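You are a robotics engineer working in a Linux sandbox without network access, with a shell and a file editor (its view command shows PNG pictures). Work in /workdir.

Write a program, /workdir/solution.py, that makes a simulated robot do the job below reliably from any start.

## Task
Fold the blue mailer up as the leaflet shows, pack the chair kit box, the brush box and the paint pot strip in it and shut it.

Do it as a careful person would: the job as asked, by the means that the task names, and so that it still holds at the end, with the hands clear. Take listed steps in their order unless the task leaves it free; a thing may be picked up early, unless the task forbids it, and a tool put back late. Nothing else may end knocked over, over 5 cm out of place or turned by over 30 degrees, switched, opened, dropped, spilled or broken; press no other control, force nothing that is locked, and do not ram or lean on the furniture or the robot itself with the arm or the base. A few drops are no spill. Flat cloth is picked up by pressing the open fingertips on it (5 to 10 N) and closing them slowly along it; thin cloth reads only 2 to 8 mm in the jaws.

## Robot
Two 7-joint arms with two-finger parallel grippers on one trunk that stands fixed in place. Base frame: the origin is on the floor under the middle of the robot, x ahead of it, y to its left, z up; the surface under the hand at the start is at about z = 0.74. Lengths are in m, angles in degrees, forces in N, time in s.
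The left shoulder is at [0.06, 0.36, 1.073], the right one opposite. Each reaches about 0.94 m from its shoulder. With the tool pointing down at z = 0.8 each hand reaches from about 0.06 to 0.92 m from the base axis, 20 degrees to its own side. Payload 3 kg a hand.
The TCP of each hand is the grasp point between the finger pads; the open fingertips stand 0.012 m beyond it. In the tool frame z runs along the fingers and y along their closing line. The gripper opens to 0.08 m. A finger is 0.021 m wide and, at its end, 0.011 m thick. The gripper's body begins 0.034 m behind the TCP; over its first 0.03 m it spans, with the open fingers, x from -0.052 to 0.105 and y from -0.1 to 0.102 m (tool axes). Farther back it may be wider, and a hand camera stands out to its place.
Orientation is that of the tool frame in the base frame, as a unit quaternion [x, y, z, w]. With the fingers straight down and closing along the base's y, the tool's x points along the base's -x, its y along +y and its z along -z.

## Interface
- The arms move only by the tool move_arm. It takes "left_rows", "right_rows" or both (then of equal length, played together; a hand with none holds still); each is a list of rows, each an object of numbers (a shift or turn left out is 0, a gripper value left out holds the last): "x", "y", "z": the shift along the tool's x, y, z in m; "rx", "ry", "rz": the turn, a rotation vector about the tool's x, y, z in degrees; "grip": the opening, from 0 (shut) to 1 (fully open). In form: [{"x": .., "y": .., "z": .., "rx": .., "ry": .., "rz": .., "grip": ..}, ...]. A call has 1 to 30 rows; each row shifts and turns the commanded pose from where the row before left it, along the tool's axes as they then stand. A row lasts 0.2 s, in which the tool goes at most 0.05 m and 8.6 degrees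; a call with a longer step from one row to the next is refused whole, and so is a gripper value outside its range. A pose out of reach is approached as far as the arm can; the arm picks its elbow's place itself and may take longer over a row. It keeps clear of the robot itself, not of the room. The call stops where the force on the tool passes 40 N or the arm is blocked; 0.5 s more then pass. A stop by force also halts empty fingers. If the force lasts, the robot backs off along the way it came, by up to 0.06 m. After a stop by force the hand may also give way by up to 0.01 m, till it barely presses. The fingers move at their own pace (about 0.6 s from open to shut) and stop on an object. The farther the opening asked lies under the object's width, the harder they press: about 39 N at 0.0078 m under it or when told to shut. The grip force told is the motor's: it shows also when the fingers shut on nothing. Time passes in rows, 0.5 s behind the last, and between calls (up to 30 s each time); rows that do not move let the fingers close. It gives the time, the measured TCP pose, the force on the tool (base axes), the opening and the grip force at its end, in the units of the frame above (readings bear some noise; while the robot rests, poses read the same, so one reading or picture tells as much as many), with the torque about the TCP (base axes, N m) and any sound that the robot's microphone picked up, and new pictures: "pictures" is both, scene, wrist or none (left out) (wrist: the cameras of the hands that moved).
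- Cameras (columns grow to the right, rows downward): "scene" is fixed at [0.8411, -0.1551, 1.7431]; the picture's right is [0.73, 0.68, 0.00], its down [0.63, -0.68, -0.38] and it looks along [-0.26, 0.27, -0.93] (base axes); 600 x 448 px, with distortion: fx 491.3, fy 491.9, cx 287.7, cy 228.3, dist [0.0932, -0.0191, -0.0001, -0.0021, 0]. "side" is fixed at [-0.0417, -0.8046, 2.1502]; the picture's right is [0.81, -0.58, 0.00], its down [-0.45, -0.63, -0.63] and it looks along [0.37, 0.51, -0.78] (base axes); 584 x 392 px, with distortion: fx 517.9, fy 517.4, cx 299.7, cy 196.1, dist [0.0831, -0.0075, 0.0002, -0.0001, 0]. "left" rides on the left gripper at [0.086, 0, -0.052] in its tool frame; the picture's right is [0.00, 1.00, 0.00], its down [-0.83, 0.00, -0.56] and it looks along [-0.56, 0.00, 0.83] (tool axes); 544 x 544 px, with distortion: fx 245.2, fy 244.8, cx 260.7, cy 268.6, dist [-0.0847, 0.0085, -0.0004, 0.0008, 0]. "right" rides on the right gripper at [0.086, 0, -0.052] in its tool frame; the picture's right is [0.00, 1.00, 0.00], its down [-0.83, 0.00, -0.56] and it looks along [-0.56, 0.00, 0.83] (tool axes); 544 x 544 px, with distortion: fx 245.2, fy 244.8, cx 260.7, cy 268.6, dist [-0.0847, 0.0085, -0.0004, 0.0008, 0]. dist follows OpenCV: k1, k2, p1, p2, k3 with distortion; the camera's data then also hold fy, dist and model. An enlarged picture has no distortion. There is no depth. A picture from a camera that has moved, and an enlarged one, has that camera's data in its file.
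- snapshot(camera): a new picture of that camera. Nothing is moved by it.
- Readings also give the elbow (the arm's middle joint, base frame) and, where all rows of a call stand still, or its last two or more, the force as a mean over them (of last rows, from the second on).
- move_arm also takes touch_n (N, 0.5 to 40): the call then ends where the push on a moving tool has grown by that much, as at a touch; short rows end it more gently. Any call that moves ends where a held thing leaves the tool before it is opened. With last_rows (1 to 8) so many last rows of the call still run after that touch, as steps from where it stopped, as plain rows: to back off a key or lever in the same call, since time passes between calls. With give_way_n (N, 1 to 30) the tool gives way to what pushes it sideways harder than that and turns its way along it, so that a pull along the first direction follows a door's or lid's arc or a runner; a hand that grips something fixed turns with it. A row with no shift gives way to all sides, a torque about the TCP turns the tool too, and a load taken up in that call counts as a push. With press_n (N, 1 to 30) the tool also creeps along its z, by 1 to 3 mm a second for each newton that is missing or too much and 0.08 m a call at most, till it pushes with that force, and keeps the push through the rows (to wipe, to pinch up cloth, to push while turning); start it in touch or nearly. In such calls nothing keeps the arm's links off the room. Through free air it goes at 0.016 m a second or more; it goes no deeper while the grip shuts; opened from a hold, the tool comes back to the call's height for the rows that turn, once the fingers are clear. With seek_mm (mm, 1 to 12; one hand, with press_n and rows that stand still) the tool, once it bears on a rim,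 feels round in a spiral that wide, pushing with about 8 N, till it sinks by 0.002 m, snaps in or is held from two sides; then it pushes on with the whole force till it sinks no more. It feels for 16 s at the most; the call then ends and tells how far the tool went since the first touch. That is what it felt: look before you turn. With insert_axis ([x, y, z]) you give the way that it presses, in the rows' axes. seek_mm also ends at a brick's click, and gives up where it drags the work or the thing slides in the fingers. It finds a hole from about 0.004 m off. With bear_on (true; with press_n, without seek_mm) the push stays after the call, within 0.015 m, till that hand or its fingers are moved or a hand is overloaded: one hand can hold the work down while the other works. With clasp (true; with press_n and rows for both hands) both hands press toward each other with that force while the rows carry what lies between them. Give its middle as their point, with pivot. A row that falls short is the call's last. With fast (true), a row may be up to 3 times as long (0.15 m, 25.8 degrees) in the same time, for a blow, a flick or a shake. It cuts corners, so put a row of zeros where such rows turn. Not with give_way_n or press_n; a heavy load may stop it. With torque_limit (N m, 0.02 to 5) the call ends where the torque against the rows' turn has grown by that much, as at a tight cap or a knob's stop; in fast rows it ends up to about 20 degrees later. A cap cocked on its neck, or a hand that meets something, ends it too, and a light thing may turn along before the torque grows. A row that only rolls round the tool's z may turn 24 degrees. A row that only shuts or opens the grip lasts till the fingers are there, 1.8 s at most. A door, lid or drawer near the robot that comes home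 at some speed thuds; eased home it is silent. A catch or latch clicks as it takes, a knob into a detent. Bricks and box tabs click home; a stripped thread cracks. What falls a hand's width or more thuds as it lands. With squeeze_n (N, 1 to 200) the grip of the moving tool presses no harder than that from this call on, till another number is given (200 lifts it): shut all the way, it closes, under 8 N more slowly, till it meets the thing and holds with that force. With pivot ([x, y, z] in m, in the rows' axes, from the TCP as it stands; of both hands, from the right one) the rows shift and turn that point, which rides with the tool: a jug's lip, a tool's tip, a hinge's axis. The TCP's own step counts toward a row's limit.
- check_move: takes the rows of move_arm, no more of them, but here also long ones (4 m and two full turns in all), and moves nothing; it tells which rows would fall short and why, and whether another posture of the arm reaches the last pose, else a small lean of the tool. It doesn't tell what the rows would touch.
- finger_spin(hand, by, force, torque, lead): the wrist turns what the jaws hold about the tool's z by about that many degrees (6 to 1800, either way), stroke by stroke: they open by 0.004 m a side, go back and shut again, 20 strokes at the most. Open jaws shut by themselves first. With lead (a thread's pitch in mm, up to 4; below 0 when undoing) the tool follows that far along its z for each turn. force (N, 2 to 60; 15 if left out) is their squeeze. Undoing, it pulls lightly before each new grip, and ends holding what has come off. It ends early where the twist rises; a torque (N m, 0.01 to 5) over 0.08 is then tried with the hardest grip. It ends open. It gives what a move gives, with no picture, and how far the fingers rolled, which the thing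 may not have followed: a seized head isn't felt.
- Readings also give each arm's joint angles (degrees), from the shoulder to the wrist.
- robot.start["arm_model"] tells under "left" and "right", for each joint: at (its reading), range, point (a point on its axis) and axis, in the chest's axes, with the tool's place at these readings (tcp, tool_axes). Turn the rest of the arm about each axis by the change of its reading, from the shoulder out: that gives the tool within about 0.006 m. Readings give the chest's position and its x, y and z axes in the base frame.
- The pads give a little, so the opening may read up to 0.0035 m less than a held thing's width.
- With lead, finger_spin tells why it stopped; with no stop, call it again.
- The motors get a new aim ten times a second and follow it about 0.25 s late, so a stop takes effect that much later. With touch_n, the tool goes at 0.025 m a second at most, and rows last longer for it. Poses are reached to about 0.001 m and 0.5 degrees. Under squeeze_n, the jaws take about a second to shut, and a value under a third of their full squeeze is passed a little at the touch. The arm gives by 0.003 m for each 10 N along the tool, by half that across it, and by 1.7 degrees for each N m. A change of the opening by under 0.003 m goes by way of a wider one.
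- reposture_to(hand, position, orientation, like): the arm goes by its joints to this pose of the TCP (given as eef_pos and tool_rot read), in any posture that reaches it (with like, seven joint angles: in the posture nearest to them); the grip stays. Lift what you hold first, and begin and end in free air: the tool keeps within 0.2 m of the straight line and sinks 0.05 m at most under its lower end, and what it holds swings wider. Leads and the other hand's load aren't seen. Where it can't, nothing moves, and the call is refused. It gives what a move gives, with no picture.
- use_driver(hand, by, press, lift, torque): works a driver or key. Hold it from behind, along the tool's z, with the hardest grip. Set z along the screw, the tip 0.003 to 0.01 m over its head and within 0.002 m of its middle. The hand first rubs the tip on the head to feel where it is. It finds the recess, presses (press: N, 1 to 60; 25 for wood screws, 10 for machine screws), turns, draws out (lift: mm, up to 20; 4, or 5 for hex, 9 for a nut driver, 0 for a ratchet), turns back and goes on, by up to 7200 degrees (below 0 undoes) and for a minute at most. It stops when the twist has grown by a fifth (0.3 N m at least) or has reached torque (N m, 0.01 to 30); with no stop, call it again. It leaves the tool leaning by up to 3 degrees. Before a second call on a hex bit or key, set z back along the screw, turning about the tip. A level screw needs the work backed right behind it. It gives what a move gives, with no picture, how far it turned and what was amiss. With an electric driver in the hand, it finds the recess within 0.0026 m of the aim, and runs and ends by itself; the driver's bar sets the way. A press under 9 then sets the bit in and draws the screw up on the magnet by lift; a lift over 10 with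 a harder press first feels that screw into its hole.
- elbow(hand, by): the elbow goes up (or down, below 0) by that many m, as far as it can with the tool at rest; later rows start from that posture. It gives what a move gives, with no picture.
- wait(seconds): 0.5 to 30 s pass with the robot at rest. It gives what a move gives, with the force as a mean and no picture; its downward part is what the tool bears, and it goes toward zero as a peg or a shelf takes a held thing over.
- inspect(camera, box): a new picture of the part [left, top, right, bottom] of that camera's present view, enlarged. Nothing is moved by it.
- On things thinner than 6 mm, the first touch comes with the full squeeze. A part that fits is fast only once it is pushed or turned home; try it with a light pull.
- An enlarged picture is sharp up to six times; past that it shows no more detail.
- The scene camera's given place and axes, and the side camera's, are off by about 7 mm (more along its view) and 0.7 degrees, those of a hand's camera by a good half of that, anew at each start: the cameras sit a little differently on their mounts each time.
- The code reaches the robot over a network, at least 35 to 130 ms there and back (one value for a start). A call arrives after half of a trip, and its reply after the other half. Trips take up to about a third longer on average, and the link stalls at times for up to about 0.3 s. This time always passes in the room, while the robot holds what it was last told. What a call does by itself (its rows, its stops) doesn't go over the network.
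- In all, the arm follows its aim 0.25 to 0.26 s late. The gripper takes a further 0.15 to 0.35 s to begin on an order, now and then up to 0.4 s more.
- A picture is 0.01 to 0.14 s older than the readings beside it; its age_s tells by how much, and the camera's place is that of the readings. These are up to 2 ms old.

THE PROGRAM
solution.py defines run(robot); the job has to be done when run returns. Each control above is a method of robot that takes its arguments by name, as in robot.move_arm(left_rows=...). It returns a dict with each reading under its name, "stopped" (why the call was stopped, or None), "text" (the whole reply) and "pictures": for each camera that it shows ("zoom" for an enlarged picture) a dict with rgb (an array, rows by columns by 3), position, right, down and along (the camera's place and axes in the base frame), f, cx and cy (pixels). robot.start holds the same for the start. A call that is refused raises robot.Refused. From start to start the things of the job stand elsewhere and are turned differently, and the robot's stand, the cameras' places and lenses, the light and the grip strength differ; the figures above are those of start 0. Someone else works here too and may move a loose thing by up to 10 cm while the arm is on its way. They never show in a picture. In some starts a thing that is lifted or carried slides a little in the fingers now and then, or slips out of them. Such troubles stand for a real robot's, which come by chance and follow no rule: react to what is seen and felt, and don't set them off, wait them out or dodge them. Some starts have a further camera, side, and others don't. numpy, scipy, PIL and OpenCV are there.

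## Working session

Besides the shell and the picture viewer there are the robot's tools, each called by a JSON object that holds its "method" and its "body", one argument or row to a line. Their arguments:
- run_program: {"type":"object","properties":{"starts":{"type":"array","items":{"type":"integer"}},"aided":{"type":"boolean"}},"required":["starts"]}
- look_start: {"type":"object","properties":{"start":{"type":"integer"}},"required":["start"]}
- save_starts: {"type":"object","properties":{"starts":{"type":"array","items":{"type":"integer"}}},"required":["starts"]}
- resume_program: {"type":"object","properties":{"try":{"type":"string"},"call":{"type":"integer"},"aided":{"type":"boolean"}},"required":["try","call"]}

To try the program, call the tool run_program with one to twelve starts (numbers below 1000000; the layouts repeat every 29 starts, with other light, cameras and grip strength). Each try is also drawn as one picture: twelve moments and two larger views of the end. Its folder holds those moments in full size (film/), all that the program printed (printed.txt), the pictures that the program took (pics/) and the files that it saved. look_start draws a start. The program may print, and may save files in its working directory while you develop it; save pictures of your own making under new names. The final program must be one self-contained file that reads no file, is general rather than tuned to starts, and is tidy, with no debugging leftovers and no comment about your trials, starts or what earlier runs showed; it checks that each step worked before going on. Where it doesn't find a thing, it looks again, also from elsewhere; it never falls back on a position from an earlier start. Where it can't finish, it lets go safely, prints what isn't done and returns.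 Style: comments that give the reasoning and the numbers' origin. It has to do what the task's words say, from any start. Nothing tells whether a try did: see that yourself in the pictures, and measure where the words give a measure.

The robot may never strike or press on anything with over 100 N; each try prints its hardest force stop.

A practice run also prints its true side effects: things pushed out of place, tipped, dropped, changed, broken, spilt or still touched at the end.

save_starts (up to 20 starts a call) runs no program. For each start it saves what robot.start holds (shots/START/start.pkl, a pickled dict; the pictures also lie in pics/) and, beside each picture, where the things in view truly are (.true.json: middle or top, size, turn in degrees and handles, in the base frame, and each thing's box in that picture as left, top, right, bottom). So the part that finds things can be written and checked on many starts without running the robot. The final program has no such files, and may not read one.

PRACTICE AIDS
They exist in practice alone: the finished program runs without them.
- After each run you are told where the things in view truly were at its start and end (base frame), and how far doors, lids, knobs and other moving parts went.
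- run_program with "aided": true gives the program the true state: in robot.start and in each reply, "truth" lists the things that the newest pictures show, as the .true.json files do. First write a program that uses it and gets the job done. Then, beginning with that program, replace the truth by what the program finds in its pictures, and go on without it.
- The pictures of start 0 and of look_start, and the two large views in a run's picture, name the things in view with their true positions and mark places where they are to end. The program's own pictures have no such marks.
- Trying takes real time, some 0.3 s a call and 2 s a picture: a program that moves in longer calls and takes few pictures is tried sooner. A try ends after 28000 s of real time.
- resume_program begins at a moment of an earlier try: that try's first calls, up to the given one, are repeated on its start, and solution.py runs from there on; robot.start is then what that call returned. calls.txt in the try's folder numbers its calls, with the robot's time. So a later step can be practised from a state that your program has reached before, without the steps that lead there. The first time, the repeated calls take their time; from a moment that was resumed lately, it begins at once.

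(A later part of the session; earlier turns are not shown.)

{"method": "run_program", "body": {
  "starts": [97,101,102,103,104,105,109,110,114,115,116,127]
}}

```text
start 97: the program ran to its end; ended at 740 s after 382 calls; force stops 0; side effects: none; picture: runs/096_start97/film.png
truly, at the start (base frame, m): blue mailer middle [0.528, 0.199, 0.741], turned -50.0 degrees; chair kit box middle [0.535, -0.094, 0.76], turned -112.0 degrees; blue mailer inside top [0.531, 0.202, 0.743], turned -50.0 degrees; brush box middle [0.614, -0.126, 0.76], turned -112.0 degrees; paint pot strip middle [0.683, -0.155, 0.76], turned -112.0 degrees; blue mailer left outer wall middle [0.45, 0.293, 0.741], turned to -0.0 degrees (shut 90.0, open 0.0); blue mailer left back ear middle [0.523, 0.335, 0.741], turned to 0.0 degrees (shut 90.0, open 0.0); blue mailer left wall top middle [0.426, 0.321, 0.741], turned to -0.0 degrees (shut 90.0, open 0.0); blue mailer left inner wall middle [0.403, 0.348, 0.741], turned to -0.0 degrees (shut 90.0, open 0.0); blue mailer left front ear middle [0.395, 0.228, 0.741], turned to -0.0 degrees (shut 90.0, open 0.0); blue mailer back wall middle [0.593, 0.254, 0.741], turned to -0.0 degrees (shut 90.0, open 0.0); packing board middle [0.614, -0.126, 0.746], turned -112.0 degrees; blue mailer left lid wing middle [0.592, 0.385, 0.741], turned to 0.0 degrees (shut 90.0, open 0.0); blue mailer front wall middle [0.463, 0.145, 0.741], turned to 0.0 degrees (shut 90.0, open 0.0); blue mailer lid middle [0.657, 0.307, 0.741], turned to -0.0 degrees (shut 90.0, open 0.0); blue mailer right back ear middle [0.661, 0.17, 0.741], turned to 0.0 degrees (shut 90.0, open 0.0)
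truly, at the end (base frame, m): blue mailer middle [0.517, 0.167, 0.741], turned -89.0 degrees; chair kit box middle [0.52, 0.169, 0.751], turned -89.0 degrees; blue mailer inside top [0.521, 0.168, 0.743], turned -89.0 degrees; brush box middle [0.521, 0.168, 0.767], turned -90.0 degrees; paint pot strip middle [0.521, 0.169, 0.783], turned -90.0 degrees; blue mailer left wall top middle [0.515, 0.253, 0.808], turned to 92.1 degrees (shut 90.0, open 0.0); blue mailer right wall top middle [0.518, 0.082, 0.808], turned to 94.1 degrees (shut 90.0, open 0.0); blue mailer left lid wing middle [0.524, 0.243, 0.783], turned to 94.6 degrees (shut 90.0, open 0.0); blue mailer right lid wing middle [0.526, 0.092, 0.783], turned to 92.6 degrees (shut 90.0, open 0.0); blue mailer left outer wall middle [0.515, 0.256, 0.775], turned to 89.5 degrees (shut 90.0, open 0.0); blue mailer left front ear middle [0.484, 0.252, 0.775], turned to 89.4 degrees (shut 90.0, open 0.0); blue mailer right outer wall middle [0.518, 0.079, 0.775], turned to 89.6 degrees (shut 90.0, open 0.0); blue mailer left inner wall middle [0.515, 0.249, 0.776], turned to 87.3 degrees (shut 90.0, open 0.0); blue mailer right front ear middle [0.486, 0.082, 0.775], turned to 89.4 degrees (shut 90.0, open 0.0); blue mailer right inner wall middle [0.518, 0.086, 0.775], turned to 85.3 degrees (shut 90.0, open 0.0); blue mailer lid middle [0.524, 0.168, 0.808], turned to 95.8 degrees (shut 90.0, open 0.0)
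truly, parts that move: blue mailer left outer wall turns from 90 (shut) to 0 (open) degrees: -0 at the start, -0.1 to 90.4 on the way, 89.5 at the end; blue mailer left back ear turns from 90 (shut) to 0 (open) degrees: 0 at the start, -0.9 to 90.1 on the way, 89.4 at the end; blue mailer left wall top turns from 90 (shut) to 0 (open) degrees: -0 at the start, -11.8 to 95.6 on the way, 92.1 at the end; blue mailer left inner wall turns from 90 (shut) to 0 (open) degrees: -0 at the start, -33.1 to 114.8 on the way, 87.3 at the end; blue mailer left front ear turns from 90 (shut) to 0 (open) degrees: -0 at the start, -36.8 to 90.9 on the way, 89.4 at the end; blue mailer back wall turns from 90 (shut) to 0 (open) degrees: -0 at the start, -0 to 135.2 on the way, 84.9 at the end; blue mailer left lid wing turns from 90 (shut) to 0 (open) degrees: 0 at the start, -8.6 to 172 on the way, 94.6 at the end; blue mailer front wall turns from 90 (shut) to 0 (open) degrees: 0 at the start, -14.8 to 151.9 on the way, 85.3 at the end
The mailer is folded, packed and shut.

start 101: the program ran to its end; ended at 789 s after 390 calls; force stops 0; side effects: none; picture: runs/096_start101/film.png
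truly, at the start (base frame, m): blue mailer middle [0.608, 0.362, 0.741], turned -113.0 degrees; chair kit box middle [0.665, -0.183, 0.76], turned -16.0 degrees; blue mailer inside top [0.612, 0.361, 0.743], turned -113.0 degrees; brush box middle [0.688, -0.101, 0.76], turned -16.0 degrees; paint pot strip middle [0.709, -0.029, 0.76], turned -16.0 degrees; packing board middle [0.688, -0.101, 0.746], turned -16.0 degrees; blue mailer right front ear middle [0.488, 0.297, 0.741], turned to -0.0 degrees (shut 90.0, open 0.0); blue mailer front wall middle [0.53, 0.396, 0.741], turned to 0.0 degrees (shut 90.0, open 0.0); blue mailer right outer wall middle [0.559, 0.25, 0.741], turned to -0.0 degrees (shut 90.0, open 0.0); blue mailer right wall top middle [0.545, 0.217, 0.741], turned to -0.0 degrees (shut 90.0, open 0.0); blue mailer right inner wall middle [0.53, 0.184, 0.741], turned to -0.0 degrees (shut 90.0, open 0.0); blue mailer right back ear middle [0.642, 0.23, 0.741], turned to 0.0 degrees (shut 90.0, open 0.0); blue mailer left front ear middle [0.574, 0.494, 0.741], turned to -0.0 degrees (shut 90.0, open 0.0); blue mailer back wall middle [0.686, 0.328, 0.741], turned to -0.0 degrees (shut 90.0, open 0.0); blue mailer left outer wall middle [0.657, 0.474, 0.741], turned to -0.0 degrees (shut 90.0, open 0.0); blue mailer left wall top middle [0.671, 0.508, 0.741], turned to -0.0 degrees (shut 90.0, open 0.0)
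truly, at the end (base frame, m): blue mailer middle [0.539, 0.22, 0.741], turned -90.0 degrees; chair kit box middle [0.541, 0.222, 0.751], turned 91.0 degrees; blue mailer inside top [0.543, 0.22, 0.743], turned -90.0 degrees; brush box middle [0.541, 0.221, 0.767], turned 90.0 degrees; paint pot strip middle [0.542, 0.221, 0.783], turned 90.0 degrees; blue mailer right wall top middle [0.54, 0.135, 0.808], turned to 94.1 degrees (shut 90.0, open 0.0); blue mailer left wall top middle [0.539, 0.306, 0.808], turned to 92.5 degrees (shut 90.0, open 0.0); blue mailer right lid wing middle [0.547, 0.145, 0.783], turned to 92.9 degrees (shut 90.0, open 0.0); blue mailer left lid wing middle [0.547, 0.296, 0.783], turned to 94.0 degrees (shut 90.0, open 0.0); blue mailer right outer wall middle [0.54, 0.132, 0.775], turned to 89.6 degrees (shut 90.0, open 0.0); blue mailer right front ear middle [0.509, 0.135, 0.775], turned to 89.4 degrees (shut 90.0, open 0.0); blue mailer left outer wall middle [0.539, 0.309, 0.775], turned to 89.6 degrees (shut 90.0, open 0.0); blue mailer left front ear middle [0.508, 0.305, 0.775], turned to 89.4 degrees (shut 90.0, open 0.0); blue mailer right inner wall middle [0.54, 0.139, 0.775], turned to 85.3 degrees (shut 90.0, open 0.0); blue mailer left inner wall middle [0.539, 0.302, 0.776], turned to 86.9 degrees (shut 90.0, open 0.0); blue mailer lid middle [0.546, 0.22, 0.807], turned to 95.6 degrees (shut 90.0, open 0.0)
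truly, parts that move: blue mailer right front ear turns from 90 (shut) to 0 (open) degrees: -0 at the start, -34.2 to 90.7 on the way, 89.4 at the end; blue mailer front wall turns from 90 (shut) to 0 (open) degrees: 0 at the start, -15.1 to 151.2 on the way, 86.4 at the end; blue mailer right outer wall turns from 90 (shut) to 0 (open) degrees: -0 at the start, -0.1 to 90.4 on the way, 89.6 at the end; blue mailer right wall top turns from 90 (shut) to 0 (open) degrees: -0 at the start, -0 to 98.4 on the way, 94.1 at the end; blue mailer right inner wall turns from 90 (shut) to 0 (open) degrees: -0 at the start, -0 to 105.1 on the way, 85.3 at the end; blue mailer right back ear turns from 90 (shut) to 0 (open) degrees: 0 at the start, -1.4 to 90.8 on the way, 89.4 at the end; blue mailer left front ear turns from 90 (shut) to 0 (open) degrees: -0 at the start, -34.2 to 90 on the way, 89.4 at the end; blue mailer back wall turns from 90 (shut) to 0 (open) degrees: -0 at the start, -0 to 136 on the way, 85.6 at the end
Packing: the brush box has slipped out.
The mailer is folded, packed and shut.

start 102: the program ran to its end; ended at 702 s after 352 calls; force stops 0; side effects: none; picture: runs/096_start102/film.png
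truly, at the start (base frame, m): blue mailer middle [0.586, 0.059, 0.741], turned -72.0 degrees; chair kit box middle [0.637, -0.252, 0.76], turned -133.0 degrees; blue mailer inside top [0.59, 0.06, 0.743], turned -72.0 degrees; brush box middle [0.699, -0.31, 0.76], turned -133.0 degrees; paint pot strip middle [0.754, -0.361, 0.76], turned -133.0 degrees; packing board middle [0.699, -0.31, 0.746], turned -133.0 degrees; blue mailer front wall middle [0.506, 0.032, 0.741], turned to 0.0 degrees (shut 90.0, open 0.0); blue mailer left front ear middle [0.473, 0.135, 0.741], turned to -0.0 degrees (shut 90.0, open 0.0); blue mailer right front ear middle [0.54, -0.07, 0.741], turned to -0.0 degrees (shut 90.0, open 0.0); blue mailer left outer wall middle [0.548, 0.175, 0.741], turned to -0.0 degrees (shut 90.0, open 0.0); blue mailer left wall top middle [0.536, 0.21, 0.741], turned to -0.0 degrees (shut 90.0, open 0.0); blue mailer left inner wall middle [0.525, 0.244, 0.741], turned to -0.0 degrees (shut 90.0, open 0.0); blue mailer right outer wall middle [0.624, -0.057, 0.741], turned to -0.0 degrees (shut 90.0, open 0.0); blue mailer right inner wall middle [0.647, -0.126, 0.741], turned to -0.0 degrees (shut 90.0, open 0.0); blue mailer back wall middle [0.667, 0.085, 0.741], turned to -0.0 degrees (shut 90.0, open 0.0); blue mailer left back ear middle [0.632, 0.187, 0.741], turned to 0.0 degrees (shut 90.0, open 0.0)
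truly, at the end (base frame, m): blue mailer middle [0.548, 0.133, 0.741], turned -89.0 degrees; chair kit box middle [0.552, 0.135, 0.751], turned -89.0 degrees; blue mailer inside top [0.552, 0.133, 0.743], turned -89.0 degrees; brush box middle [0.551, 0.134, 0.767], turned -89.0 degrees; paint pot strip middle [0.552, 0.136, 0.783], turned -89.0 degrees; blue mailer right wall top middle [0.55, 0.048, 0.808], turned to 94.2 degrees (shut 90.0, open 0.0); blue mailer left wall top middle [0.546, 0.218, 0.808], turned to 92.9 degrees (shut 90.0, open 0.0); blue mailer right lid wing middle [0.557, 0.058, 0.784], turned to 92.8 degrees (shut 90.0, open 0.0); blue mailer left lid wing middle [0.553, 0.208, 0.784], turned to 94.5 degrees (shut 90.0, open 0.0); blue mailer right outer wall middle [0.55, 0.045, 0.775], turned to 89.6 degrees (shut 90.0, open 0.0); blue mailer left outer wall middle [0.546, 0.222, 0.775], turned to 89.6 degrees (shut 90.0, open 0.0); blue mailer right front ear middle [0.521, 0.047, 0.774], turned to 89.4 degrees (shut 90.0, open 0.0); blue mailer left front ear middle [0.517, 0.218, 0.774], turned to 89.4 degrees (shut 90.0, open 0.0); blue mailer right inner wall middle [0.55, 0.052, 0.775], turned to 85.2 degrees (shut 90.0, open 0.0); blue mailer left inner wall middle [0.546, 0.215, 0.776], turned to 86.5 degrees (shut 90.0, open 0.0); blue mailer lid middle [0.555, 0.133, 0.808], turned to 94.5 degrees (shut 90.0, open 0.0)
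truly, parts that move: blue mailer front wall turns from 90 (shut) to 0 (open) degrees: 0 at the start, -14.7 to 150.8 on the way, 88.7 at the end; blue mailer left front ear turns from 90 (shut) to 0 (open) degrees: -0 at the start, -33 to 90 on the way, 89.4 at the end; blue mailer right front ear turns from 90 (shut) to 0 (open) degrees: -0 at the start, -33 to 90.5 on the way, 89.4 at the end; blue mailer left outer wall turns from 90 (shut) to 0 (open) degrees: -0 at the start, -0.1 to 90.4 on the way, 89.6 at the end; blue mailer left wall top turns from 90 (shut) to 0 (open) degrees: -0 at the start, -0 to 94.8 on the way, 92.9 at the end; blue mailer left inner wall turns from 90 (shut) to 0 (open) degrees: -0 at the start, -0 to 111.1 on the way, 86.5 at the end; blue mailer right outer wall turns from 90 (shut) to 0 (open) degrees: -0 at the start, -0.1 to 90.4 on the way, 89.6 at the end; blue mailer right inner wall turns from 90 (shut) to 0 (open) degrees: -0 at the start, -0 to 99.6 on the way, 85.2 at the end
The mailer is folded, packed and shut.

start 103: the program ran to its end; ended at 696 s after 359 calls; force stops 0; side effects: none; picture: runs/096_start103/film.png
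truly, at the start (base frame, m): blue mailer middle [0.524, 0.085, 0.741], turned -100.0 degrees; chair kit box middle [0.709, -0.304, 0.76], turned 108.0 degrees; blue mailer inside top [0.528, 0.084, 0.743], turned -100.0 degrees; brush box middle [0.628, -0.331, 0.76], turned 108.0 degrees; paint pot strip middle [0.557, -0.354, 0.76], turned 108.0 degrees; packing board middle [0.628, -0.331, 0.746], turned 108.0 degrees; blue mailer left outer wall middle [0.544, 0.205, 0.741], turned to -0.0 degrees (shut 90.0, open 0.0); blue mailer left front ear middle [0.459, 0.205, 0.741], turned to -0.0 degrees (shut 90.0, open 0.0); blue mailer left wall top middle [0.55, 0.242, 0.741], turned to -0.0 degrees (shut 90.0, open 0.0); blue mailer front wall middle [0.44, 0.099, 0.741], turned to 0.0 degrees (shut 90.0, open 0.0); blue mailer left back ear middle [0.624, 0.177, 0.741], turned to 0.0 degrees (shut 90.0, open 0.0); blue mailer back wall middle [0.608, 0.071, 0.741], turned to -0.0 degrees (shut 90.0, open 0.0); blue mailer left inner wall middle [0.556, 0.277, 0.741], turned to -0.0 degrees (shut 90.0, open 0.0); blue mailer right inner wall middle [0.492, -0.107, 0.741], turned to -0.0 degrees (shut 90.0, open 0.0); blue mailer left lid wing middle [0.706, 0.157, 0.741], turned to 0.0 degrees (shut 90.0, open 0.0); blue mailer right front ear middle [0.424, -0.007, 0.741], turned to -0.0 degrees (shut 90.0, open 0.0)
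truly, at the end (base frame, m): blue mailer middle [0.538, 0.128, 0.741], turned -84.0 degrees; chair kit box middle [0.541, 0.129, 0.751], turned 96.0 degrees; blue mailer inside top [0.542, 0.129, 0.743], turned -84.0 degrees; brush box middle [0.54, 0.129, 0.767], turned 96.0 degrees; paint pot strip middle [0.54, 0.129, 0.783], turned 96.0 degrees; blue mailer right wall top middle [0.547, 0.044, 0.808], turned to 94.1 degrees (shut 90.0, open 0.0); blue mailer left wall top middle [0.529, 0.213, 0.808], turned to 92.8 degrees (shut 90.0, open 0.0); blue mailer right lid wing middle [0.554, 0.054, 0.783], turned to 92.3 degrees (shut 90.0, open 0.0); blue mailer left lid wing middle [0.538, 0.204, 0.783], turned to 93.8 degrees (shut 90.0, open 0.0); blue mailer right outer wall middle [0.547, 0.04, 0.775], turned to 89.6 degrees (shut 90.0, open 0.0); blue mailer left outer wall middle [0.529, 0.216, 0.775], turned to 89.6 degrees (shut 90.0, open 0.0); blue mailer right front ear middle [0.518, 0.041, 0.774], turned to 89.4 degrees (shut 90.0, open 0.0); blue mailer right inner wall middle [0.547, 0.047, 0.775], turned to 85.3 degrees (shut 90.0, open 0.0); blue mailer left inner wall middle [0.529, 0.209, 0.776], turned to 86.6 degrees (shut 90.0, open 0.0); blue mailer left front ear middle [0.5, 0.21, 0.774], turned to 89.4 degrees (shut 90.0, open 0.0); blue mailer lid middle [0.545, 0.129, 0.807], turned to 95.9 degrees (shut 90.0, open 0.0)
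truly, parts that move: blue mailer left outer wall turns from 90 (shut) to 0 (open) degrees: -0 at the start, -0.1 to 90.4 on the way, 89.6 at the end; blue mailer left front ear turns from 90 (shut) to 0 (open) degrees: -0 at the start, -35.5 to 90 on the way, 89.4 at the end; blue mailer left wall top turns from 90 (shut) to 0 (open) degrees: -0 at the start, -0 to 94.6 on the way, 92.8 at the end; blue mailer front wall turns from 90 (shut) to 0 (open) degrees: 0 at the start, -15.1 to 151.5 on the way, 89.1 at the end; blue mailer left back ear turns from 90 (shut) to 0 (open) degrees: 0 at the start, -2 to 91 on the way, 89.4 at the end; blue mailer back wall turns from 90 (shut) to 0 (open) degrees: -0 at the start, -0 to 137.1 on the way, 85 at the end; blue mailer left inner wall turns from 90 (shut) to 0 (open) degrees: -0 at the start, -0 to 112.6 on the way, 86.6 at the end; blue mailer right inner wall turns from 90 (shut) to 0 (open) degrees: -0 at the start, -0 to 111.2 on the way, 85.3 at the end
The mailer is folded, packed and shut.

start 104: the program ran to its end; ended at 726 s after 371 calls; force stops 0; side effects: none; picture: runs/096_start104/film.png
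truly, at the start (base frame, m): blue mailer middle [0.55, 0.222, 0.741], turned -131.0 degrees; chair kit box middle [0.589, -0.09, 0.76], turned 120.0 degrees; blue mailer inside top [0.553, 0.219, 0.743], turned -131.0 degrees; brush box middle [0.515, -0.132, 0.76], turned 120.0 degrees; paint pot strip middle [0.45, -0.17, 0.76], turned 120.0 degrees; packing board middle [0.515, -0.132, 0.746], turned 120.0 degrees; blue mailer left front ear middle [0.559, 0.357, 0.741], turned to -0.0 degrees (shut 90.0, open 0.0); blue mailer left outer wall middle [0.631, 0.313, 0.741], turned to -0.0 degrees (shut 90.0, open 0.0); blue mailer left wall top middle [0.656, 0.341, 0.741], turned to -0.0 degrees (shut 90.0, open 0.0); blue mailer front wall middle [0.487, 0.278, 0.741], turned to 0.0 degrees (shut 90.0, open 0.0); blue mailer left inner wall middle [0.679, 0.368, 0.741], turned to -0.0 degrees (shut 90.0, open 0.0); blue mailer right lid wing middle [0.609, 0.034, 0.741], turned to 0.0 degrees (shut 90.0, open 0.0); blue mailer left back ear middle [0.684, 0.247, 0.741], turned to 0.0 degrees (shut 90.0, open 0.0); blue mailer back wall middle [0.614, 0.165, 0.741], turned to -0.0 degrees (shut 90.0, open 0.0); blue mailer right back ear middle [0.542, 0.086, 0.741], turned to 0.0 degrees (shut 90.0, open 0.0); blue mailer right front ear middle [0.417, 0.196, 0.741], turned to -0.0 degrees (shut 90.0, open 0.0)
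truly, at the end (base frame, m): blue mailer middle [0.487, 0.159, 0.741], turned -84.0 degrees; chair kit box middle [0.491, 0.162, 0.751], turned 96.0 degrees; blue mailer inside top [0.491, 0.16, 0.743], turned -84.0 degrees; brush box middle [0.489, 0.159, 0.767], turned 96.0 degrees; paint pot strip middle [0.49, 0.157, 0.783], turned 96.0 degrees; blue mailer left wall top middle [0.478, 0.244, 0.808], turned to 91.9 degrees (shut 90.0, open 0.0); blue mailer right wall top middle [0.496, 0.074, 0.808], turned to 94.4 degrees (shut 90.0, open 0.0); blue mailer left lid wing middle [0.485, 0.235, 0.783], turned to 93.6 degrees (shut 90.0, open 0.0); blue mailer right lid wing middle [0.5, 0.084, 0.783], turned to 92.5 degrees (shut 90.0, open 0.0); blue mailer left outer wall middle [0.478, 0.247, 0.775], turned to 89.6 degrees (shut 90.0, open 0.0); blue mailer left front ear middle [0.447, 0.241, 0.775], turned to 89.4 degrees (shut 90.0, open 0.0); blue mailer right front ear middle [0.465, 0.071, 0.775], turned to 89.4 degrees (shut 90.0, open 0.0); blue mailer right outer wall middle [0.497, 0.071, 0.775], turned to 89.6 degrees (shut 90.0, open 0.0); blue mailer left inner wall middle [0.479, 0.24, 0.776], turned to 87.5 degrees (shut 90.0, open 0.0); blue mailer right inner wall middle [0.496, 0.078, 0.775], turned to 85.0 degrees (shut 90.0, open 0.0); blue mailer lid middle [0.491, 0.16, 0.807], turned to 93.7 degrees (shut 90.0, open 0.0)
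truly, parts that move: blue mailer left front ear turns from 90 (shut) to 0 (open) degrees: -0 at the start, -33.4 to 90 on the way, 89.4 at the end; blue mailer left outer wall turns from 90 (shut) to 0 (open) degrees: -0 at the start, -0.1 to 90.4 on the way, 89.6 at the end; blue mailer left wall top turns from 90 (shut) to 0 (open) degrees: -0 at the start, -0 to 94.3 on the way, 91.9 at the end; blue mailer front wall turns from 90 (shut) to 0 (open) degrees: 0 at the start, -15 to 151 on the way, 84.9 at the end; blue mailer left inner wall turns from 90 (shut) to 0 (open) degrees: -0 at the start, -0 to 113.3 on the way, 87.5 at the end; blue mailer right lid wing turns from 90 (shut) to 0 (open) degrees: 0 at the start, -0.2 to 172 on the way, 92.5 at the end; blue mailer left back ear turns from 90 (shut) to 0 (open) degrees: 0 at the start, -1.4 to 90.7 on the way, 89.4 at the end; blue mailer back wall turns from 90 (shut) to 0 (open) degrees: -0 at the start, -0 to 136 on the way, 87.8 at the end
The mailer is folded, packed and shut.

start 105: the program ran to its end; ended at 760 s after 392 calls; force stops 0; side effects: none; picture: runs/096_start105/film.png
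truly, at the start (base frame, m): blue mailer middle [0.619, 0.184, 0.741], turned -20.0 degrees; chair kit box middle [0.764, -0.122, 0.76], turned 92.0 degrees; blue mailer inside top [0.62, 0.188, 0.743], turned -20.0 degrees; brush box middle [0.679, -0.125, 0.76], turned 92.0 degrees; paint pot strip middle [0.604, -0.128, 0.76], turned 92.0 degrees; blue mailer left back ear middle [0.546, 0.299, 0.741], turned to 0.0 degrees (shut 90.0, open 0.0); blue mailer left outer wall middle [0.504, 0.226, 0.741], turned to -0.0 degrees (shut 90.0, open 0.0); blue mailer left wall top middle [0.469, 0.238, 0.741], turned to -0.0 degrees (shut 90.0, open 0.0); blue mailer back wall middle [0.648, 0.264, 0.741], turned to -0.0 degrees (shut 90.0, open 0.0); blue mailer left inner wall middle [0.435, 0.25, 0.741], turned to -0.0 degrees (shut 90.0, open 0.0); blue mailer left front ear middle [0.489, 0.142, 0.741], turned to -0.0 degrees (shut 90.0, open 0.0); blue mailer left lid wing middle [0.58, 0.376, 0.741], turned to 0.0 degrees (shut 90.0, open 0.0); blue mailer front wall middle [0.59, 0.104, 0.741], turned to 0.0 degrees (shut 90.0, open 0.0); blue mailer lid middle [0.676, 0.342, 0.741], turned to -0.0 degrees (shut 90.0, open 0.0); blue mailer right back ear middle [0.748, 0.226, 0.741], turned to 0.0 degrees (shut 90.0, open 0.0); blue mailer right outer wall middle [0.733, 0.142, 0.741], turned to -0.0 degrees (shut 90.0, open 0.0)
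truly, at the end (base frame, m): blue mailer middle [0.539, 0.131, 0.741], turned -88.0 degrees; blue mailer inside top [0.543, 0.131, 0.743], turned -88.0 degrees; brush box middle [0.542, 0.131, 0.767], turned 91.0 degrees; paint pot strip middle [0.543, 0.131, 0.783], turned 92.0 degrees; blue mailer left wall top middle [0.537, 0.216, 0.808], turned to 93.1 degrees (shut 90.0, open 0.0); blue mailer right wall top middle [0.542, 0.046, 0.808], turned to 93.7 degrees (shut 90.0, open 0.0); blue mailer left lid wing middle [0.544, 0.207, 0.783], turned to 94.2 degrees (shut 90.0, open 0.0); blue mailer right lid wing middle [0.548, 0.055, 0.783], turned to 92.4 degrees (shut 90.0, open 0.0); blue mailer left front ear middle [0.505, 0.215, 0.775], turned to 89.4 degrees (shut 90.0, open 0.0); blue mailer left outer wall middle [0.536, 0.22, 0.775], turned to 89.6 degrees (shut 90.0, open 0.0); blue mailer right front ear middle [0.51, 0.045, 0.775], turned to 89.4 degrees (shut 90.0, open 0.0); blue mailer right outer wall middle [0.542, 0.043, 0.775], turned to 89.6 degrees (shut 90.0, open 0.0); blue mailer left inner wall middle [0.537, 0.213, 0.776], turned to 86.2 degrees (shut 90.0, open 0.0); blue mailer right inner wall middle [0.541, 0.05, 0.775], turned to 85.7 degrees (shut 90.0, open 0.0); blue mailer lid middle [0.545, 0.131, 0.808], turned to 94.7 degrees (shut 90.0, open 0.0); blue mailer left back ear middle [0.567, 0.217, 0.775], turned to 89.4 degrees (shut 90.0, open 0.0)
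truly, parts that move: blue mailer left back ear turns from 90 (shut) to 0 (open) degrees: 0 at the start, -1.4 to 92.9 on the way, 89.4 at the end; blue mailer left outer wall turns from 90 (shut) to 0 (open) degrees: -0 at the start, -0.1 to 90.4 on the way, 89.6 at the end; blue mailer left wall top turns from 90 (shut) to 0 (open) degrees: -0 at the start, -0 to 94.8 on the way, 93.1 at the end; blue mailer back wall turns from 90 (shut) to 0 (open) degrees: -0 at the start, -0 to 135.8 on the way, 86.3 at the end; blue mailer left inner wall turns from 90 (shut) to 0 (open) degrees: -0 at the start, -0 to 113.3 on the way, 86.2 at the end; blue mailer left front ear turns from 90 (shut) to 0 (open) degrees: -0 at the start, -34.7 to 90 on the way, 89.4 at the end; blue mailer left lid wing turns from 90 (shut) to 0 (open) degrees: 0 at the start, -1.6 to 172 on the way, 94.2 at the end; blue mailer front wall turns from 90 (shut) to 0 (open) degrees: 0 at the start, -14.7 to 151.3 on the way, 84.7 at the end
Packing: the paint pot strip has slipped out.
The mailer is folded, packed and shut.

start 109: the program ran to its end; ended at 709 s after 364 calls; force stops 0; side effects: none; picture: runs/096_start109/film.png
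truly, at the start (base frame, m): blue mailer middle [0.531, 0.167, 0.741], turned -99.0 degrees; chair kit box middle [0.527, -0.209, 0.76], turned -109.0 degrees; blue mailer inside top [0.535, 0.166, 0.743], turned -99.0 degrees; brush box middle [0.608, -0.236, 0.76], turned -109.0 degrees; paint pot strip middle [0.679, -0.26, 0.76], turned -109.0 degrees; blue mailer left back ear middle [0.631, 0.259, 0.741], turned to 0.0 degrees (shut 90.0, open 0.0); blue mailer left lid wing middle [0.713, 0.24, 0.741], turned to 0.0 degrees (shut 90.0, open 0.0); blue mailer back wall middle [0.615, 0.153, 0.741], turned to -0.0 degrees (shut 90.0, open 0.0); blue mailer lid middle [0.697, 0.139, 0.741], turned to -0.0 degrees (shut 90.0, open 0.0); packing board middle [0.608, -0.236, 0.746], turned -109.0 degrees; blue mailer left outer wall middle [0.551, 0.287, 0.741], turned to -0.0 degrees (shut 90.0, open 0.0); blue mailer left wall top middle [0.557, 0.324, 0.741], turned to -0.0 degrees (shut 90.0, open 0.0); blue mailer left inner wall middle [0.562, 0.359, 0.741], turned to -0.0 degrees (shut 90.0, open 0.0); blue mailer tuck flap middle [0.775, 0.126, 0.741], turned to -0.0 degrees (shut 90.0, open 0.0); blue mailer right lid wing middle [0.68, 0.039, 0.741], turned to 0.0 degrees (shut 90.0, open 0.0); blue mailer right back ear middle [0.596, 0.047, 0.741], turned to 0.0 degrees (shut 90.0, open 0.0)
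truly, at the end (base frame, m): blue mailer middle [0.532, 0.114, 0.741], turned -90.0 degrees; chair kit box middle [0.535, 0.115, 0.751], turned -90.0 degrees; blue mailer inside top [0.536, 0.114, 0.743], turned -90.0 degrees; brush box middle [0.536, 0.115, 0.767], turned -90.0 degrees; paint pot strip middle [0.535, 0.113, 0.783], turned -90.0 degrees; blue mailer right wall top middle [0.532, 0.029, 0.808], turned to 94.3 degrees (shut 90.0, open 0.0); blue mailer left wall top middle [0.532, 0.199, 0.808], turned to 92.4 degrees (shut 90.0, open 0.0); blue mailer right lid wing middle [0.534, 0.038, 0.783], turned to 92.7 degrees (shut 90.0, open 0.0); blue mailer left lid wing middle [0.535, 0.189, 0.783], turned to 93.7 degrees (shut 90.0, open 0.0); blue mailer right front ear middle [0.5, 0.029, 0.775], turned to 89.4 degrees (shut 90.0, open 0.0); blue mailer right outer wall middle [0.532, 0.025, 0.775], turned to 89.6 degrees (shut 90.0, open 0.0); blue mailer right inner wall middle [0.532, 0.032, 0.775], turned to 85.1 degrees (shut 90.0, open 0.0); blue mailer lid middle [0.534, 0.114, 0.808], turned to 91.0 degrees (shut 90.0, open 0.0); blue mailer left front ear middle [0.501, 0.199, 0.775], turned to 89.4 degrees (shut 90.0, open 0.0); blue mailer left outer wall middle [0.532, 0.202, 0.775], turned to 89.6 degrees (shut 90.0, open 0.0); blue mailer left inner wall middle [0.532, 0.195, 0.776], turned to 87.0 degrees (shut 90.0, open 0.0)
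truly, parts that move: blue mailer left back ear turns from 90 (shut) to 0 (open) degrees: 0 at the start, -1.5 to 90.2 on the way, 89.4 at the end; blue mailer left lid wing turns from 90 (shut) to 0 (open) degrees: 0 at the start, -1.8 to 172 on the way, 93.7 at the end; blue mailer back wall turns from 90 (shut) to 0 (open) degrees: -0 at the start, -0 to 136.7 on the way, 89.9 at the end; blue mailer lid turns from 90 (shut) to 0 (open) degrees: -0 at the start, -117.8 to 91 on the way, 91 at the end; blue mailer left outer wall turns from 90 (shut) to 0 (open) degrees: -0 at the start, -0.3 to 90.4 on the way, 89.6 at the end; blue mailer left wall top turns from 90 (shut) to 0 (open) degrees: -0 at the start, -0 to 94.5 on the way, 92.4 at the end; blue mailer left inner wall turns from 90 (shut) to 0 (open) degrees: -0 at the start, -0 to 111.3 on the way, 87 at the end; blue mailer tuck flap turns from 90 (shut) to 0 (open) degrees: -0 at the start, -24.3 to 109 on the way, 88.2 at the end
The mailer is folded, packed and shut.

start 110: the program ran to its end; ended at 705 s after 370 calls; force stops 0; side effects: none; picture: runs/096_start110/film.png
truly, at the start (base frame, m): blue mailer middle [0.553, 0.151, 0.741], turned -60.0 degrees; chair kit box middle [0.599, -0.173, 0.76], turned -77.0 degrees; blue mailer inside top [0.557, 0.153, 0.743], turned -60.0 degrees; brush box middle [0.682, -0.154, 0.76], turned -77.0 degrees; paint pot strip middle [0.756, -0.138, 0.76], turned -77.0 degrees; blue mailer left outer wall middle [0.492, 0.256, 0.741], turned to -0.0 degrees (shut 90.0, open 0.0); blue mailer left wall top middle [0.474, 0.288, 0.741], turned to -0.0 degrees (shut 90.0, open 0.0); blue mailer left back ear middle [0.572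, 0.286, 0.741], turned to 0.0 degrees (shut 90.0, open 0.0); blue mailer left front ear middle [0.427, 0.202, 0.741], turned to -0.0 degrees (shut 90.0, open 0.0); blue mailer left inner wall middle [0.456, 0.319, 0.741], turned to -0.0 degrees (shut 90.0, open 0.0); blue mailer back wall middle [0.627, 0.193, 0.741], turned to -0.0 degrees (shut 90.0, open 0.0); blue mailer front wall middle [0.48, 0.108, 0.741], turned to 0.0 degrees (shut 90.0, open 0.0); blue mailer left lid wing middle [0.648, 0.323, 0.741], turned to 0.0 degrees (shut 90.0, open 0.0); packing board middle [0.682, -0.154, 0.746], turned -77.0 degrees; blue mailer lid middle [0.699, 0.235, 0.741], turned to -0.0 degrees (shut 90.0, open 0.0); blue mailer right back ear middle [0.679, 0.099, 0.741], turned to 0.0 degrees (shut 90.0, open 0.0)
truly, at the end (base frame, m): blue mailer middle [0.548, 0.131, 0.741], turned -89.0 degrees; chair kit box middle [0.55, 0.132, 0.751], turned -90.0 degrees; blue mailer inside top [0.552, 0.131, 0.743], turned -89.0 degrees; paint pot strip middle [0.55, 0.131, 0.783], turned -89.0 degrees; blue mailer right wall top middle [0.549, 0.046, 0.808], turned to 94.1 degrees (shut 90.0, open 0.0); blue mailer left wall top middle [0.547, 0.216, 0.808], turned to 92.8 degrees (shut 90.0, open 0.0); blue mailer right lid wing middle [0.557, 0.055, 0.782], turned to 92.5 degrees (shut 90.0, open 0.0); blue mailer left lid wing middle [0.556, 0.206, 0.782], turned to 94.6 degrees (shut 90.0, open 0.0); blue mailer right outer wall middle [0.549, 0.042, 0.775], turned to 89.6 degrees (shut 90.0, open 0.0); blue mailer right front ear middle [0.517, 0.045, 0.775], turned to 89.4 degrees (shut 90.0, open 0.0); blue mailer right inner wall middle [0.549, 0.049, 0.775],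 turned to 85.3 degrees (shut 90.0, open 0.0); blue mailer left outer wall middle [0.547, 0.219, 0.775], turned to 89.6 degrees (shut 90.0, open 0.0); blue mailer left front ear middle [0.516, 0.216, 0.775], turned to 89.4 degrees (shut 90.0, open 0.0); blue mailer lid middle [0.555, 0.131, 0.806], turned to 96.9 degrees (shut 90.0, open 0.0); blue mailer left inner wall middle [0.547, 0.212, 0.776], turned to 86.6 degrees (shut 90.0, open 0.0); blue mailer right back ear middle [0.58, 0.046, 0.775], turned to 89.4 degrees (shut 90.0, open 0.0)
truly, parts that move: blue mailer left outer wall turns from 90 (shut) to 0 (open) degrees: -0 at the start, -0.1 to 90.4 on the way, 89.6 at the end; blue mailer left wall top turns from 90 (shut) to 0 (open) degrees: -0 at the start, -0 to 94.9 on the way, 92.8 at the end; blue mailer left back ear turns from 90 (shut) to 0 (open) degrees: 0 at the start, 0 to 91 on the way, 89.4 at the end; blue mailer left front ear turns from 90 (shut) to 0 (open) degrees: -0 at the start, -32.4 to 90 on the way, 89.4 at the end; blue mailer left inner wall turns from 90 (shut) to 0 (open) degrees: -0 at the start, -0 to 109.8 on the way, 86.6 at the end; blue mailer back wall turns from 90 (shut) to 0 (open) degrees: -0 at the start, -0 to 133.5 on the way, 85.2 at the end; blue mailer front wall turns from 90 (shut) to 0 (open) degrees: 0 at the start, -15.5 to 150.7 on the way, 85.6 at the end; blue mailer left lid wing turns from 90 (shut) to 0 (open) degrees: 0 at the start, -9.7 to 172 on the way, 94.6 at the end
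The mailer is folded, packed and shut.

start 114: the program ran to its end; ended at 914 s after 449 calls; force stops 0; side effects: none; picture: runs/096_start114/film.png
truly, at the start (base frame, m): blue mailer middle [0.776, 0.199, 0.741], turned 72.0 degrees; chair kit box middle [0.7, -0.176, 0.76], turned -119.0 degrees; blue mailer inside top [0.772, 0.2, 0.743], turned 72.0 degrees; brush box middle [0.774, -0.217, 0.76], turned -119.0 degrees; paint pot strip middle [0.84, -0.253, 0.76], turned -119.0 degrees; blue mailer tuck flap middle [0.54, 0.277, 0.741], turned to -0.0 degrees (shut 90.0, open 0.0); blue mailer left lid wing middle [0.584, 0.155, 0.741], turned to 0.0 degrees (shut 90.0, open 0.0); blue mailer lid middle [0.616, 0.252, 0.741], turned to -0.0 degrees (shut 90.0, open 0.0); packing board middle [0.774, -0.217, 0.746], turned -119.0 degrees; blue mailer left back ear middle [0.663, 0.123, 0.741], turned to 0.0 degrees (shut 90.0, open 0.0); blue mailer back wall middle [0.695, 0.225, 0.741], turned to -0.0 degrees (shut 90.0, open 0.0); blue mailer right lid wing middle [0.648, 0.348, 0.741], turned to 0.0 degrees (shut 90.0, open 0.0); blue mailer right back ear middle [0.73, 0.327, 0.741], turned to 0.0 degrees (shut 90.0, open 0.0); blue mailer left outer wall middle [0.737, 0.083, 0.741], turned to -0.0 degrees (shut 90.0, open 0.0); blue mailer left wall top middle [0.726, 0.048, 0.741], turned to -0.0 degrees (shut 90.0, open 0.0); blue mailer left inner wall middle [0.715, 0.014, 0.741], turned to -0.0 degrees (shut 90.0, open 0.0)
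truly, at the end (base frame, m): blue mailer middle [0.626, 0.116, 0.741], turned -104.0 degrees; chair kit box middle [0.628, 0.115, 0.751], turned -104.0 degrees; blue mailer inside top [0.63, 0.116, 0.743], turned -104.0 degrees; brush box middle [0.629, 0.116, 0.767], turned -104.0 degrees; paint pot strip middle [0.627, 0.115, 0.783], turned -104.0 degrees; blue mailer tuck flap middle [0.589, 0.126, 0.891], turned to 47.5 degrees (shut 90.0, open 0.0); blue mailer right lid wing middle [0.61, 0.042, 0.833], turned to 92.3 degrees (shut 90.0, open 0.0); blue mailer left lid wing middle [0.646, 0.189, 0.833], turned to 94.2 degrees (shut 90.0, open 0.0); blue mailer right wall top middle [0.605, 0.034, 0.808], turned to 94.5 degrees (shut 90.0, open 0.0); blue mailer left wall top middle [0.646, 0.199, 0.808], turned to 92.6 degrees (shut 90.0, open 0.0); blue mailer lid middle [0.647, 0.111, 0.848], turned to 37.9 degrees (shut 90.0, open 0.0); blue mailer right outer wall middle [0.604, 0.031, 0.775], turned to 89.6 degrees (shut 90.0, open 0.0); blue mailer left front ear middle [0.617, 0.206, 0.774], turned to 89.4 degrees (shut 90.0, open 0.0); blue mailer left outer wall middle [0.647, 0.202, 0.775], turned to 89.6 degrees (shut 90.0, open 0.0); blue mailer right inner wall middle [0.606, 0.037, 0.775], turned to 84.9 degrees (shut 90.0, open 0.0); blue mailer right front ear middle [0.577, 0.041, 0.774], turned to 89.4 degrees (shut 90.0, open 0.0)
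truly, parts that move: blue mailer tuck flap turns from 90 (shut) to 0 (open) degrees: -0 at the start, -14.5 to 88.7 on the way, 47.5 at the end; blue mailer left lid wing turns from 90 (shut) to 0 (open) degrees: 0 at the start, -3.3 to 172 on the way, 94.2 at the end; blue mailer lid turns from 90 (shut) to 0 (open) degrees: -0 at the start, -118 to 85.9 on the way, 37.9 at the end; blue mailer left back ear turns from 90 (shut) to 0 (open) degrees: 0 at the start, -1.4 to 91.2 on the way, 89.4 at the end; blue mailer back wall turns from 90 (shut) to 0 (open) degrees: -0 at the start, -0 to 136.2 on the way, 89.3 at the end; blue mailer right lid wing turns from 90 (shut) to 0 (open) degrees: 0 at the start, 0 to 172 on the way, 92.3 at the end; blue mailer right back ear turns from 90 (shut) to 0 (open) degrees: 0 at the start, -1.4 to 92.8 on the way, 89.4 at the end; blue mailer left outer wall turns from 90 (shut) to 0 (open) degrees: -0 at the start, -0.1 to 90.4 on the way, 89.6 at the end
Stopped, as three tries to tuck the lid in have failed.  Not done: shutting the lid.

start 115: the program ran to its end; ended at 722 s after 371 calls; force stops 0; side effects: none; picture: runs/096_start115/film.png
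truly, at the start (base frame, m): blue mailer middle [0.635, 0.223, 0.741], turned -73.0 degrees; chair kit box middle [0.584, -0.111, 0.76], turned -128.0 degrees; blue mailer inside top [0.639, 0.224, 0.743], turned -73.0 degrees; brush box middle [0.651, -0.163, 0.76], turned -128.0 degrees; paint pot strip middle [0.71, -0.209, 0.76], turned -128.0 degrees; blue mailer front wall middle [0.554, 0.197, 0.741], turned to 0.0 degrees (shut 90.0, open 0.0); blue mailer left front ear middle [0.523, 0.301, 0.741], turned to -0.0 degrees (shut 90.0, open 0.0); blue mailer right front ear middle [0.587, 0.095, 0.741], turned to -0.0 degrees (shut 90.0, open 0.0); packing board middle [0.651, -0.163, 0.746], turned -128.0 degrees; blue mailer left outer wall middle [0.599, 0.339, 0.741], turned to -0.0 degrees (shut 90.0, open 0.0); blue mailer right outer wall middle [0.671, 0.106, 0.741], turned to -0.0 degrees (shut 90.0, open 0.0); blue mailer left wall top middle [0.588, 0.374, 0.741], turned to -0.0 degrees (shut 90.0, open 0.0); blue mailer right wall top middle [0.682, 0.071, 0.741], turned to -0.0 degrees (shut 90.0, open 0.0); blue mailer back wall middle [0.716, 0.248, 0.741], turned to -0.0 degrees (shut 90.0, open 0.0); blue mailer left inner wall middle [0.577, 0.409, 0.741], turned to -0.0 degrees (shut 90.0, open 0.0); blue mailer left back ear middle [0.683, 0.35, 0.741], turned to 0.0 degrees (shut 90.0, open 0.0)
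truly, at the end (base frame, m): blue mailer middle [0.533, 0.149, 0.741], turned -90.0 degrees; blue mailer inside top [0.537, 0.149, 0.743], turned -90.0 degrees; brush box middle [0.534, 0.152, 0.767], turned -90.0 degrees; paint pot strip middle [0.534, 0.15, 0.783], turned -90.0 degrees; blue mailer right wall top middle [0.533, 0.063, 0.808], turned to 93.1 degrees (shut 90.0, open 0.0); blue mailer left wall top middle [0.533, 0.234, 0.808], turned to 92.0 degrees (shut 90.0, open 0.0); blue mailer right lid wing middle [0.542, 0.073, 0.783], turned to 93.3 degrees (shut 90.0, open 0.0); blue mailer left lid wing middle [0.542, 0.224, 0.783], turned to 93.8 degrees (shut 90.0, open 0.0); blue mailer right outer wall middle [0.533, 0.06, 0.775], turned to 89.6 degrees (shut 90.0, open 0.0); blue mailer right front ear middle [0.502, 0.063, 0.775], turned to 89.4 degrees (shut 90.0, open 0.0); blue mailer right inner wall middle [0.533, 0.067, 0.776], turned to 86.3 degrees (shut 90.0, open 0.0); blue mailer left outer wall middle [0.533, 0.237, 0.775], turned to 89.5 degrees (shut 90.0, open 0.0); blue mailer left front ear middle [0.503, 0.234, 0.775], turned to 89.4 degrees (shut 90.0, open 0.0); blue mailer left inner wall middle [0.533, 0.23, 0.776], turned to 87.4 degrees (shut 90.0, open 0.0); blue mailer lid middle [0.541, 0.149, 0.807], turned to 96.2 degrees (shut 90.0, open 0.0); blue mailer right back ear middle [0.565, 0.063, 0.775], turned to 89.4 degrees (shut 90.0, open 0.0)
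truly, parts that move: blue mailer front wall turns from 90 (shut) to 0 (open) degrees: 0 at the start, -14.5 to 149.7 on the way, 86.8 at the end; blue mailer left front ear turns from 90 (shut) to 0 (open) degrees: -0 at the start, -28.3 to 90 on the way, 89.4 at the end; blue mailer right front ear turns from 90 (shut) to 0 (open) degrees: -0 at the start, -28.3 to 90.3 on the way, 89.4 at the end; blue mailer left outer wall turns from 90 (shut) to 0 (open) degrees: -0 at the start, -0.1 to 90.4 on the way, 89.5 at the end; blue mailer right outer wall turns from 90 (shut) to 0 (open) degrees: -0 at the start, -0.1 to 90.4 on the way, 89.6 at the end; blue mailer left wall top turns from 90 (shut) to 0 (open) degrees: -0 at the start, -0 to 93.8 on the way, 92 at the end; blue mailer right wall top turns from 90 (shut) to 0 (open) degrees: -0 at the start, -0 to 93.8 on the way, 93.1 at the end; blue mailer back wall turns from 90 (shut) to 0 (open) degrees: -0 at the start, -0 to 135.3 on the way, 84.7 at the end
The mailer is folded, packed and shut.

start 116: the program ran to its end; ended at 725 s after 361 calls; force stops 0; side effects: none; picture: runs/096_start116/film.png
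truly, at the start (base frame, m): blue mailer middle [0.581, 0.227, 0.741], turned -117.0 degrees; chair kit box middle [0.658, -0.268, 0.76], turned -43.0 degrees; blue mailer inside top [0.585, 0.225, 0.743], turned -117.0 degrees; brush box middle [0.716, -0.206, 0.76], turned -43.0 degrees; paint pot strip middle [0.767, -0.151, 0.76], turned -43.0 degrees; blue mailer left outer wall middle [0.636, 0.336, 0.741], turned to -0.0 degrees (shut 90.0, open 0.0); packing board middle [0.716, -0.206, 0.746], turned -43.0 degrees; blue mailer left wall top middle [0.653, 0.369, 0.741], turned to -0.0 degrees (shut 90.0, open 0.0); blue mailer left back ear middle [0.704, 0.285, 0.741], turned to 0.0 degrees (shut 90.0, open 0.0); blue mailer left front ear middle [0.555, 0.36, 0.741], turned to -0.0 degrees (shut 90.0, open 0.0); blue mailer left inner wall middle [0.669, 0.401, 0.741], turned to -0.0 degrees (shut 90.0, open 0.0); blue mailer back wall middle [0.657, 0.189, 0.741], turned to -0.0 degrees (shut 90.0, open 0.0); blue mailer front wall middle [0.506, 0.265, 0.741], turned to 0.0 degrees (shut 90.0, open 0.0); blue mailer left lid wing middle [0.777, 0.242, 0.741], turned to 0.0 degrees (shut 90.0, open 0.0); blue mailer right inner wall middle [0.494, 0.053, 0.741], turned to -0.0 degrees (shut 90.0, open 0.0); blue mailer lid middle [0.732, 0.151, 0.741], turned to -0.0 degrees (shut 90.0, open 0.0)
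truly, at the end (base frame, m): blue mailer middle [0.525, 0.117, 0.741], turned -89.0 degrees; chair kit box middle [0.528, 0.115, 0.751], turned 91.0 degrees; blue mailer inside top [0.529, 0.117, 0.743], turned -89.0 degrees; brush box middle [0.525, 0.118, 0.767], turned 91.0 degrees; paint pot strip middle [0.525, 0.115, 0.783], turned 90.0 degrees; blue mailer right wall top middle [0.525, 0.032, 0.808], turned to 94.0 degrees (shut 90.0, open 0.0); blue mailer left wall top middle [0.524, 0.202, 0.808], turned to 92.5 degrees (shut 90.0, open 0.0); blue mailer right lid wing middle [0.532, 0.041, 0.783], turned to 92.7 degrees (shut 90.0, open 0.0); blue mailer left lid wing middle [0.53, 0.192, 0.783], turned to 94.0 degrees (shut 90.0, open 0.0); blue mailer right front ear middle [0.494, 0.031, 0.775], turned to 89.4 degrees (shut 90.0, open 0.0); blue mailer right outer wall middle [0.525, 0.028, 0.775], turned to 89.6 degrees (shut 90.0, open 0.0); blue mailer left outer wall middle [0.524, 0.205, 0.775], turned to 89.6 degrees (shut 90.0, open 0.0); blue mailer left front ear middle [0.492, 0.202, 0.775], turned to 89.4 degrees (shut 90.0, open 0.0); blue mailer right inner wall middle [0.525, 0.035, 0.775], turned to 85.3 degrees (shut 90.0, open 0.0); blue mailer left inner wall middle [0.524, 0.198, 0.776], turned to 86.9 degrees (shut 90.0, open 0.0); blue mailer lid middle [0.53, 0.117, 0.807], turned to 94.7 degrees (shut 90.0, open 0.0)
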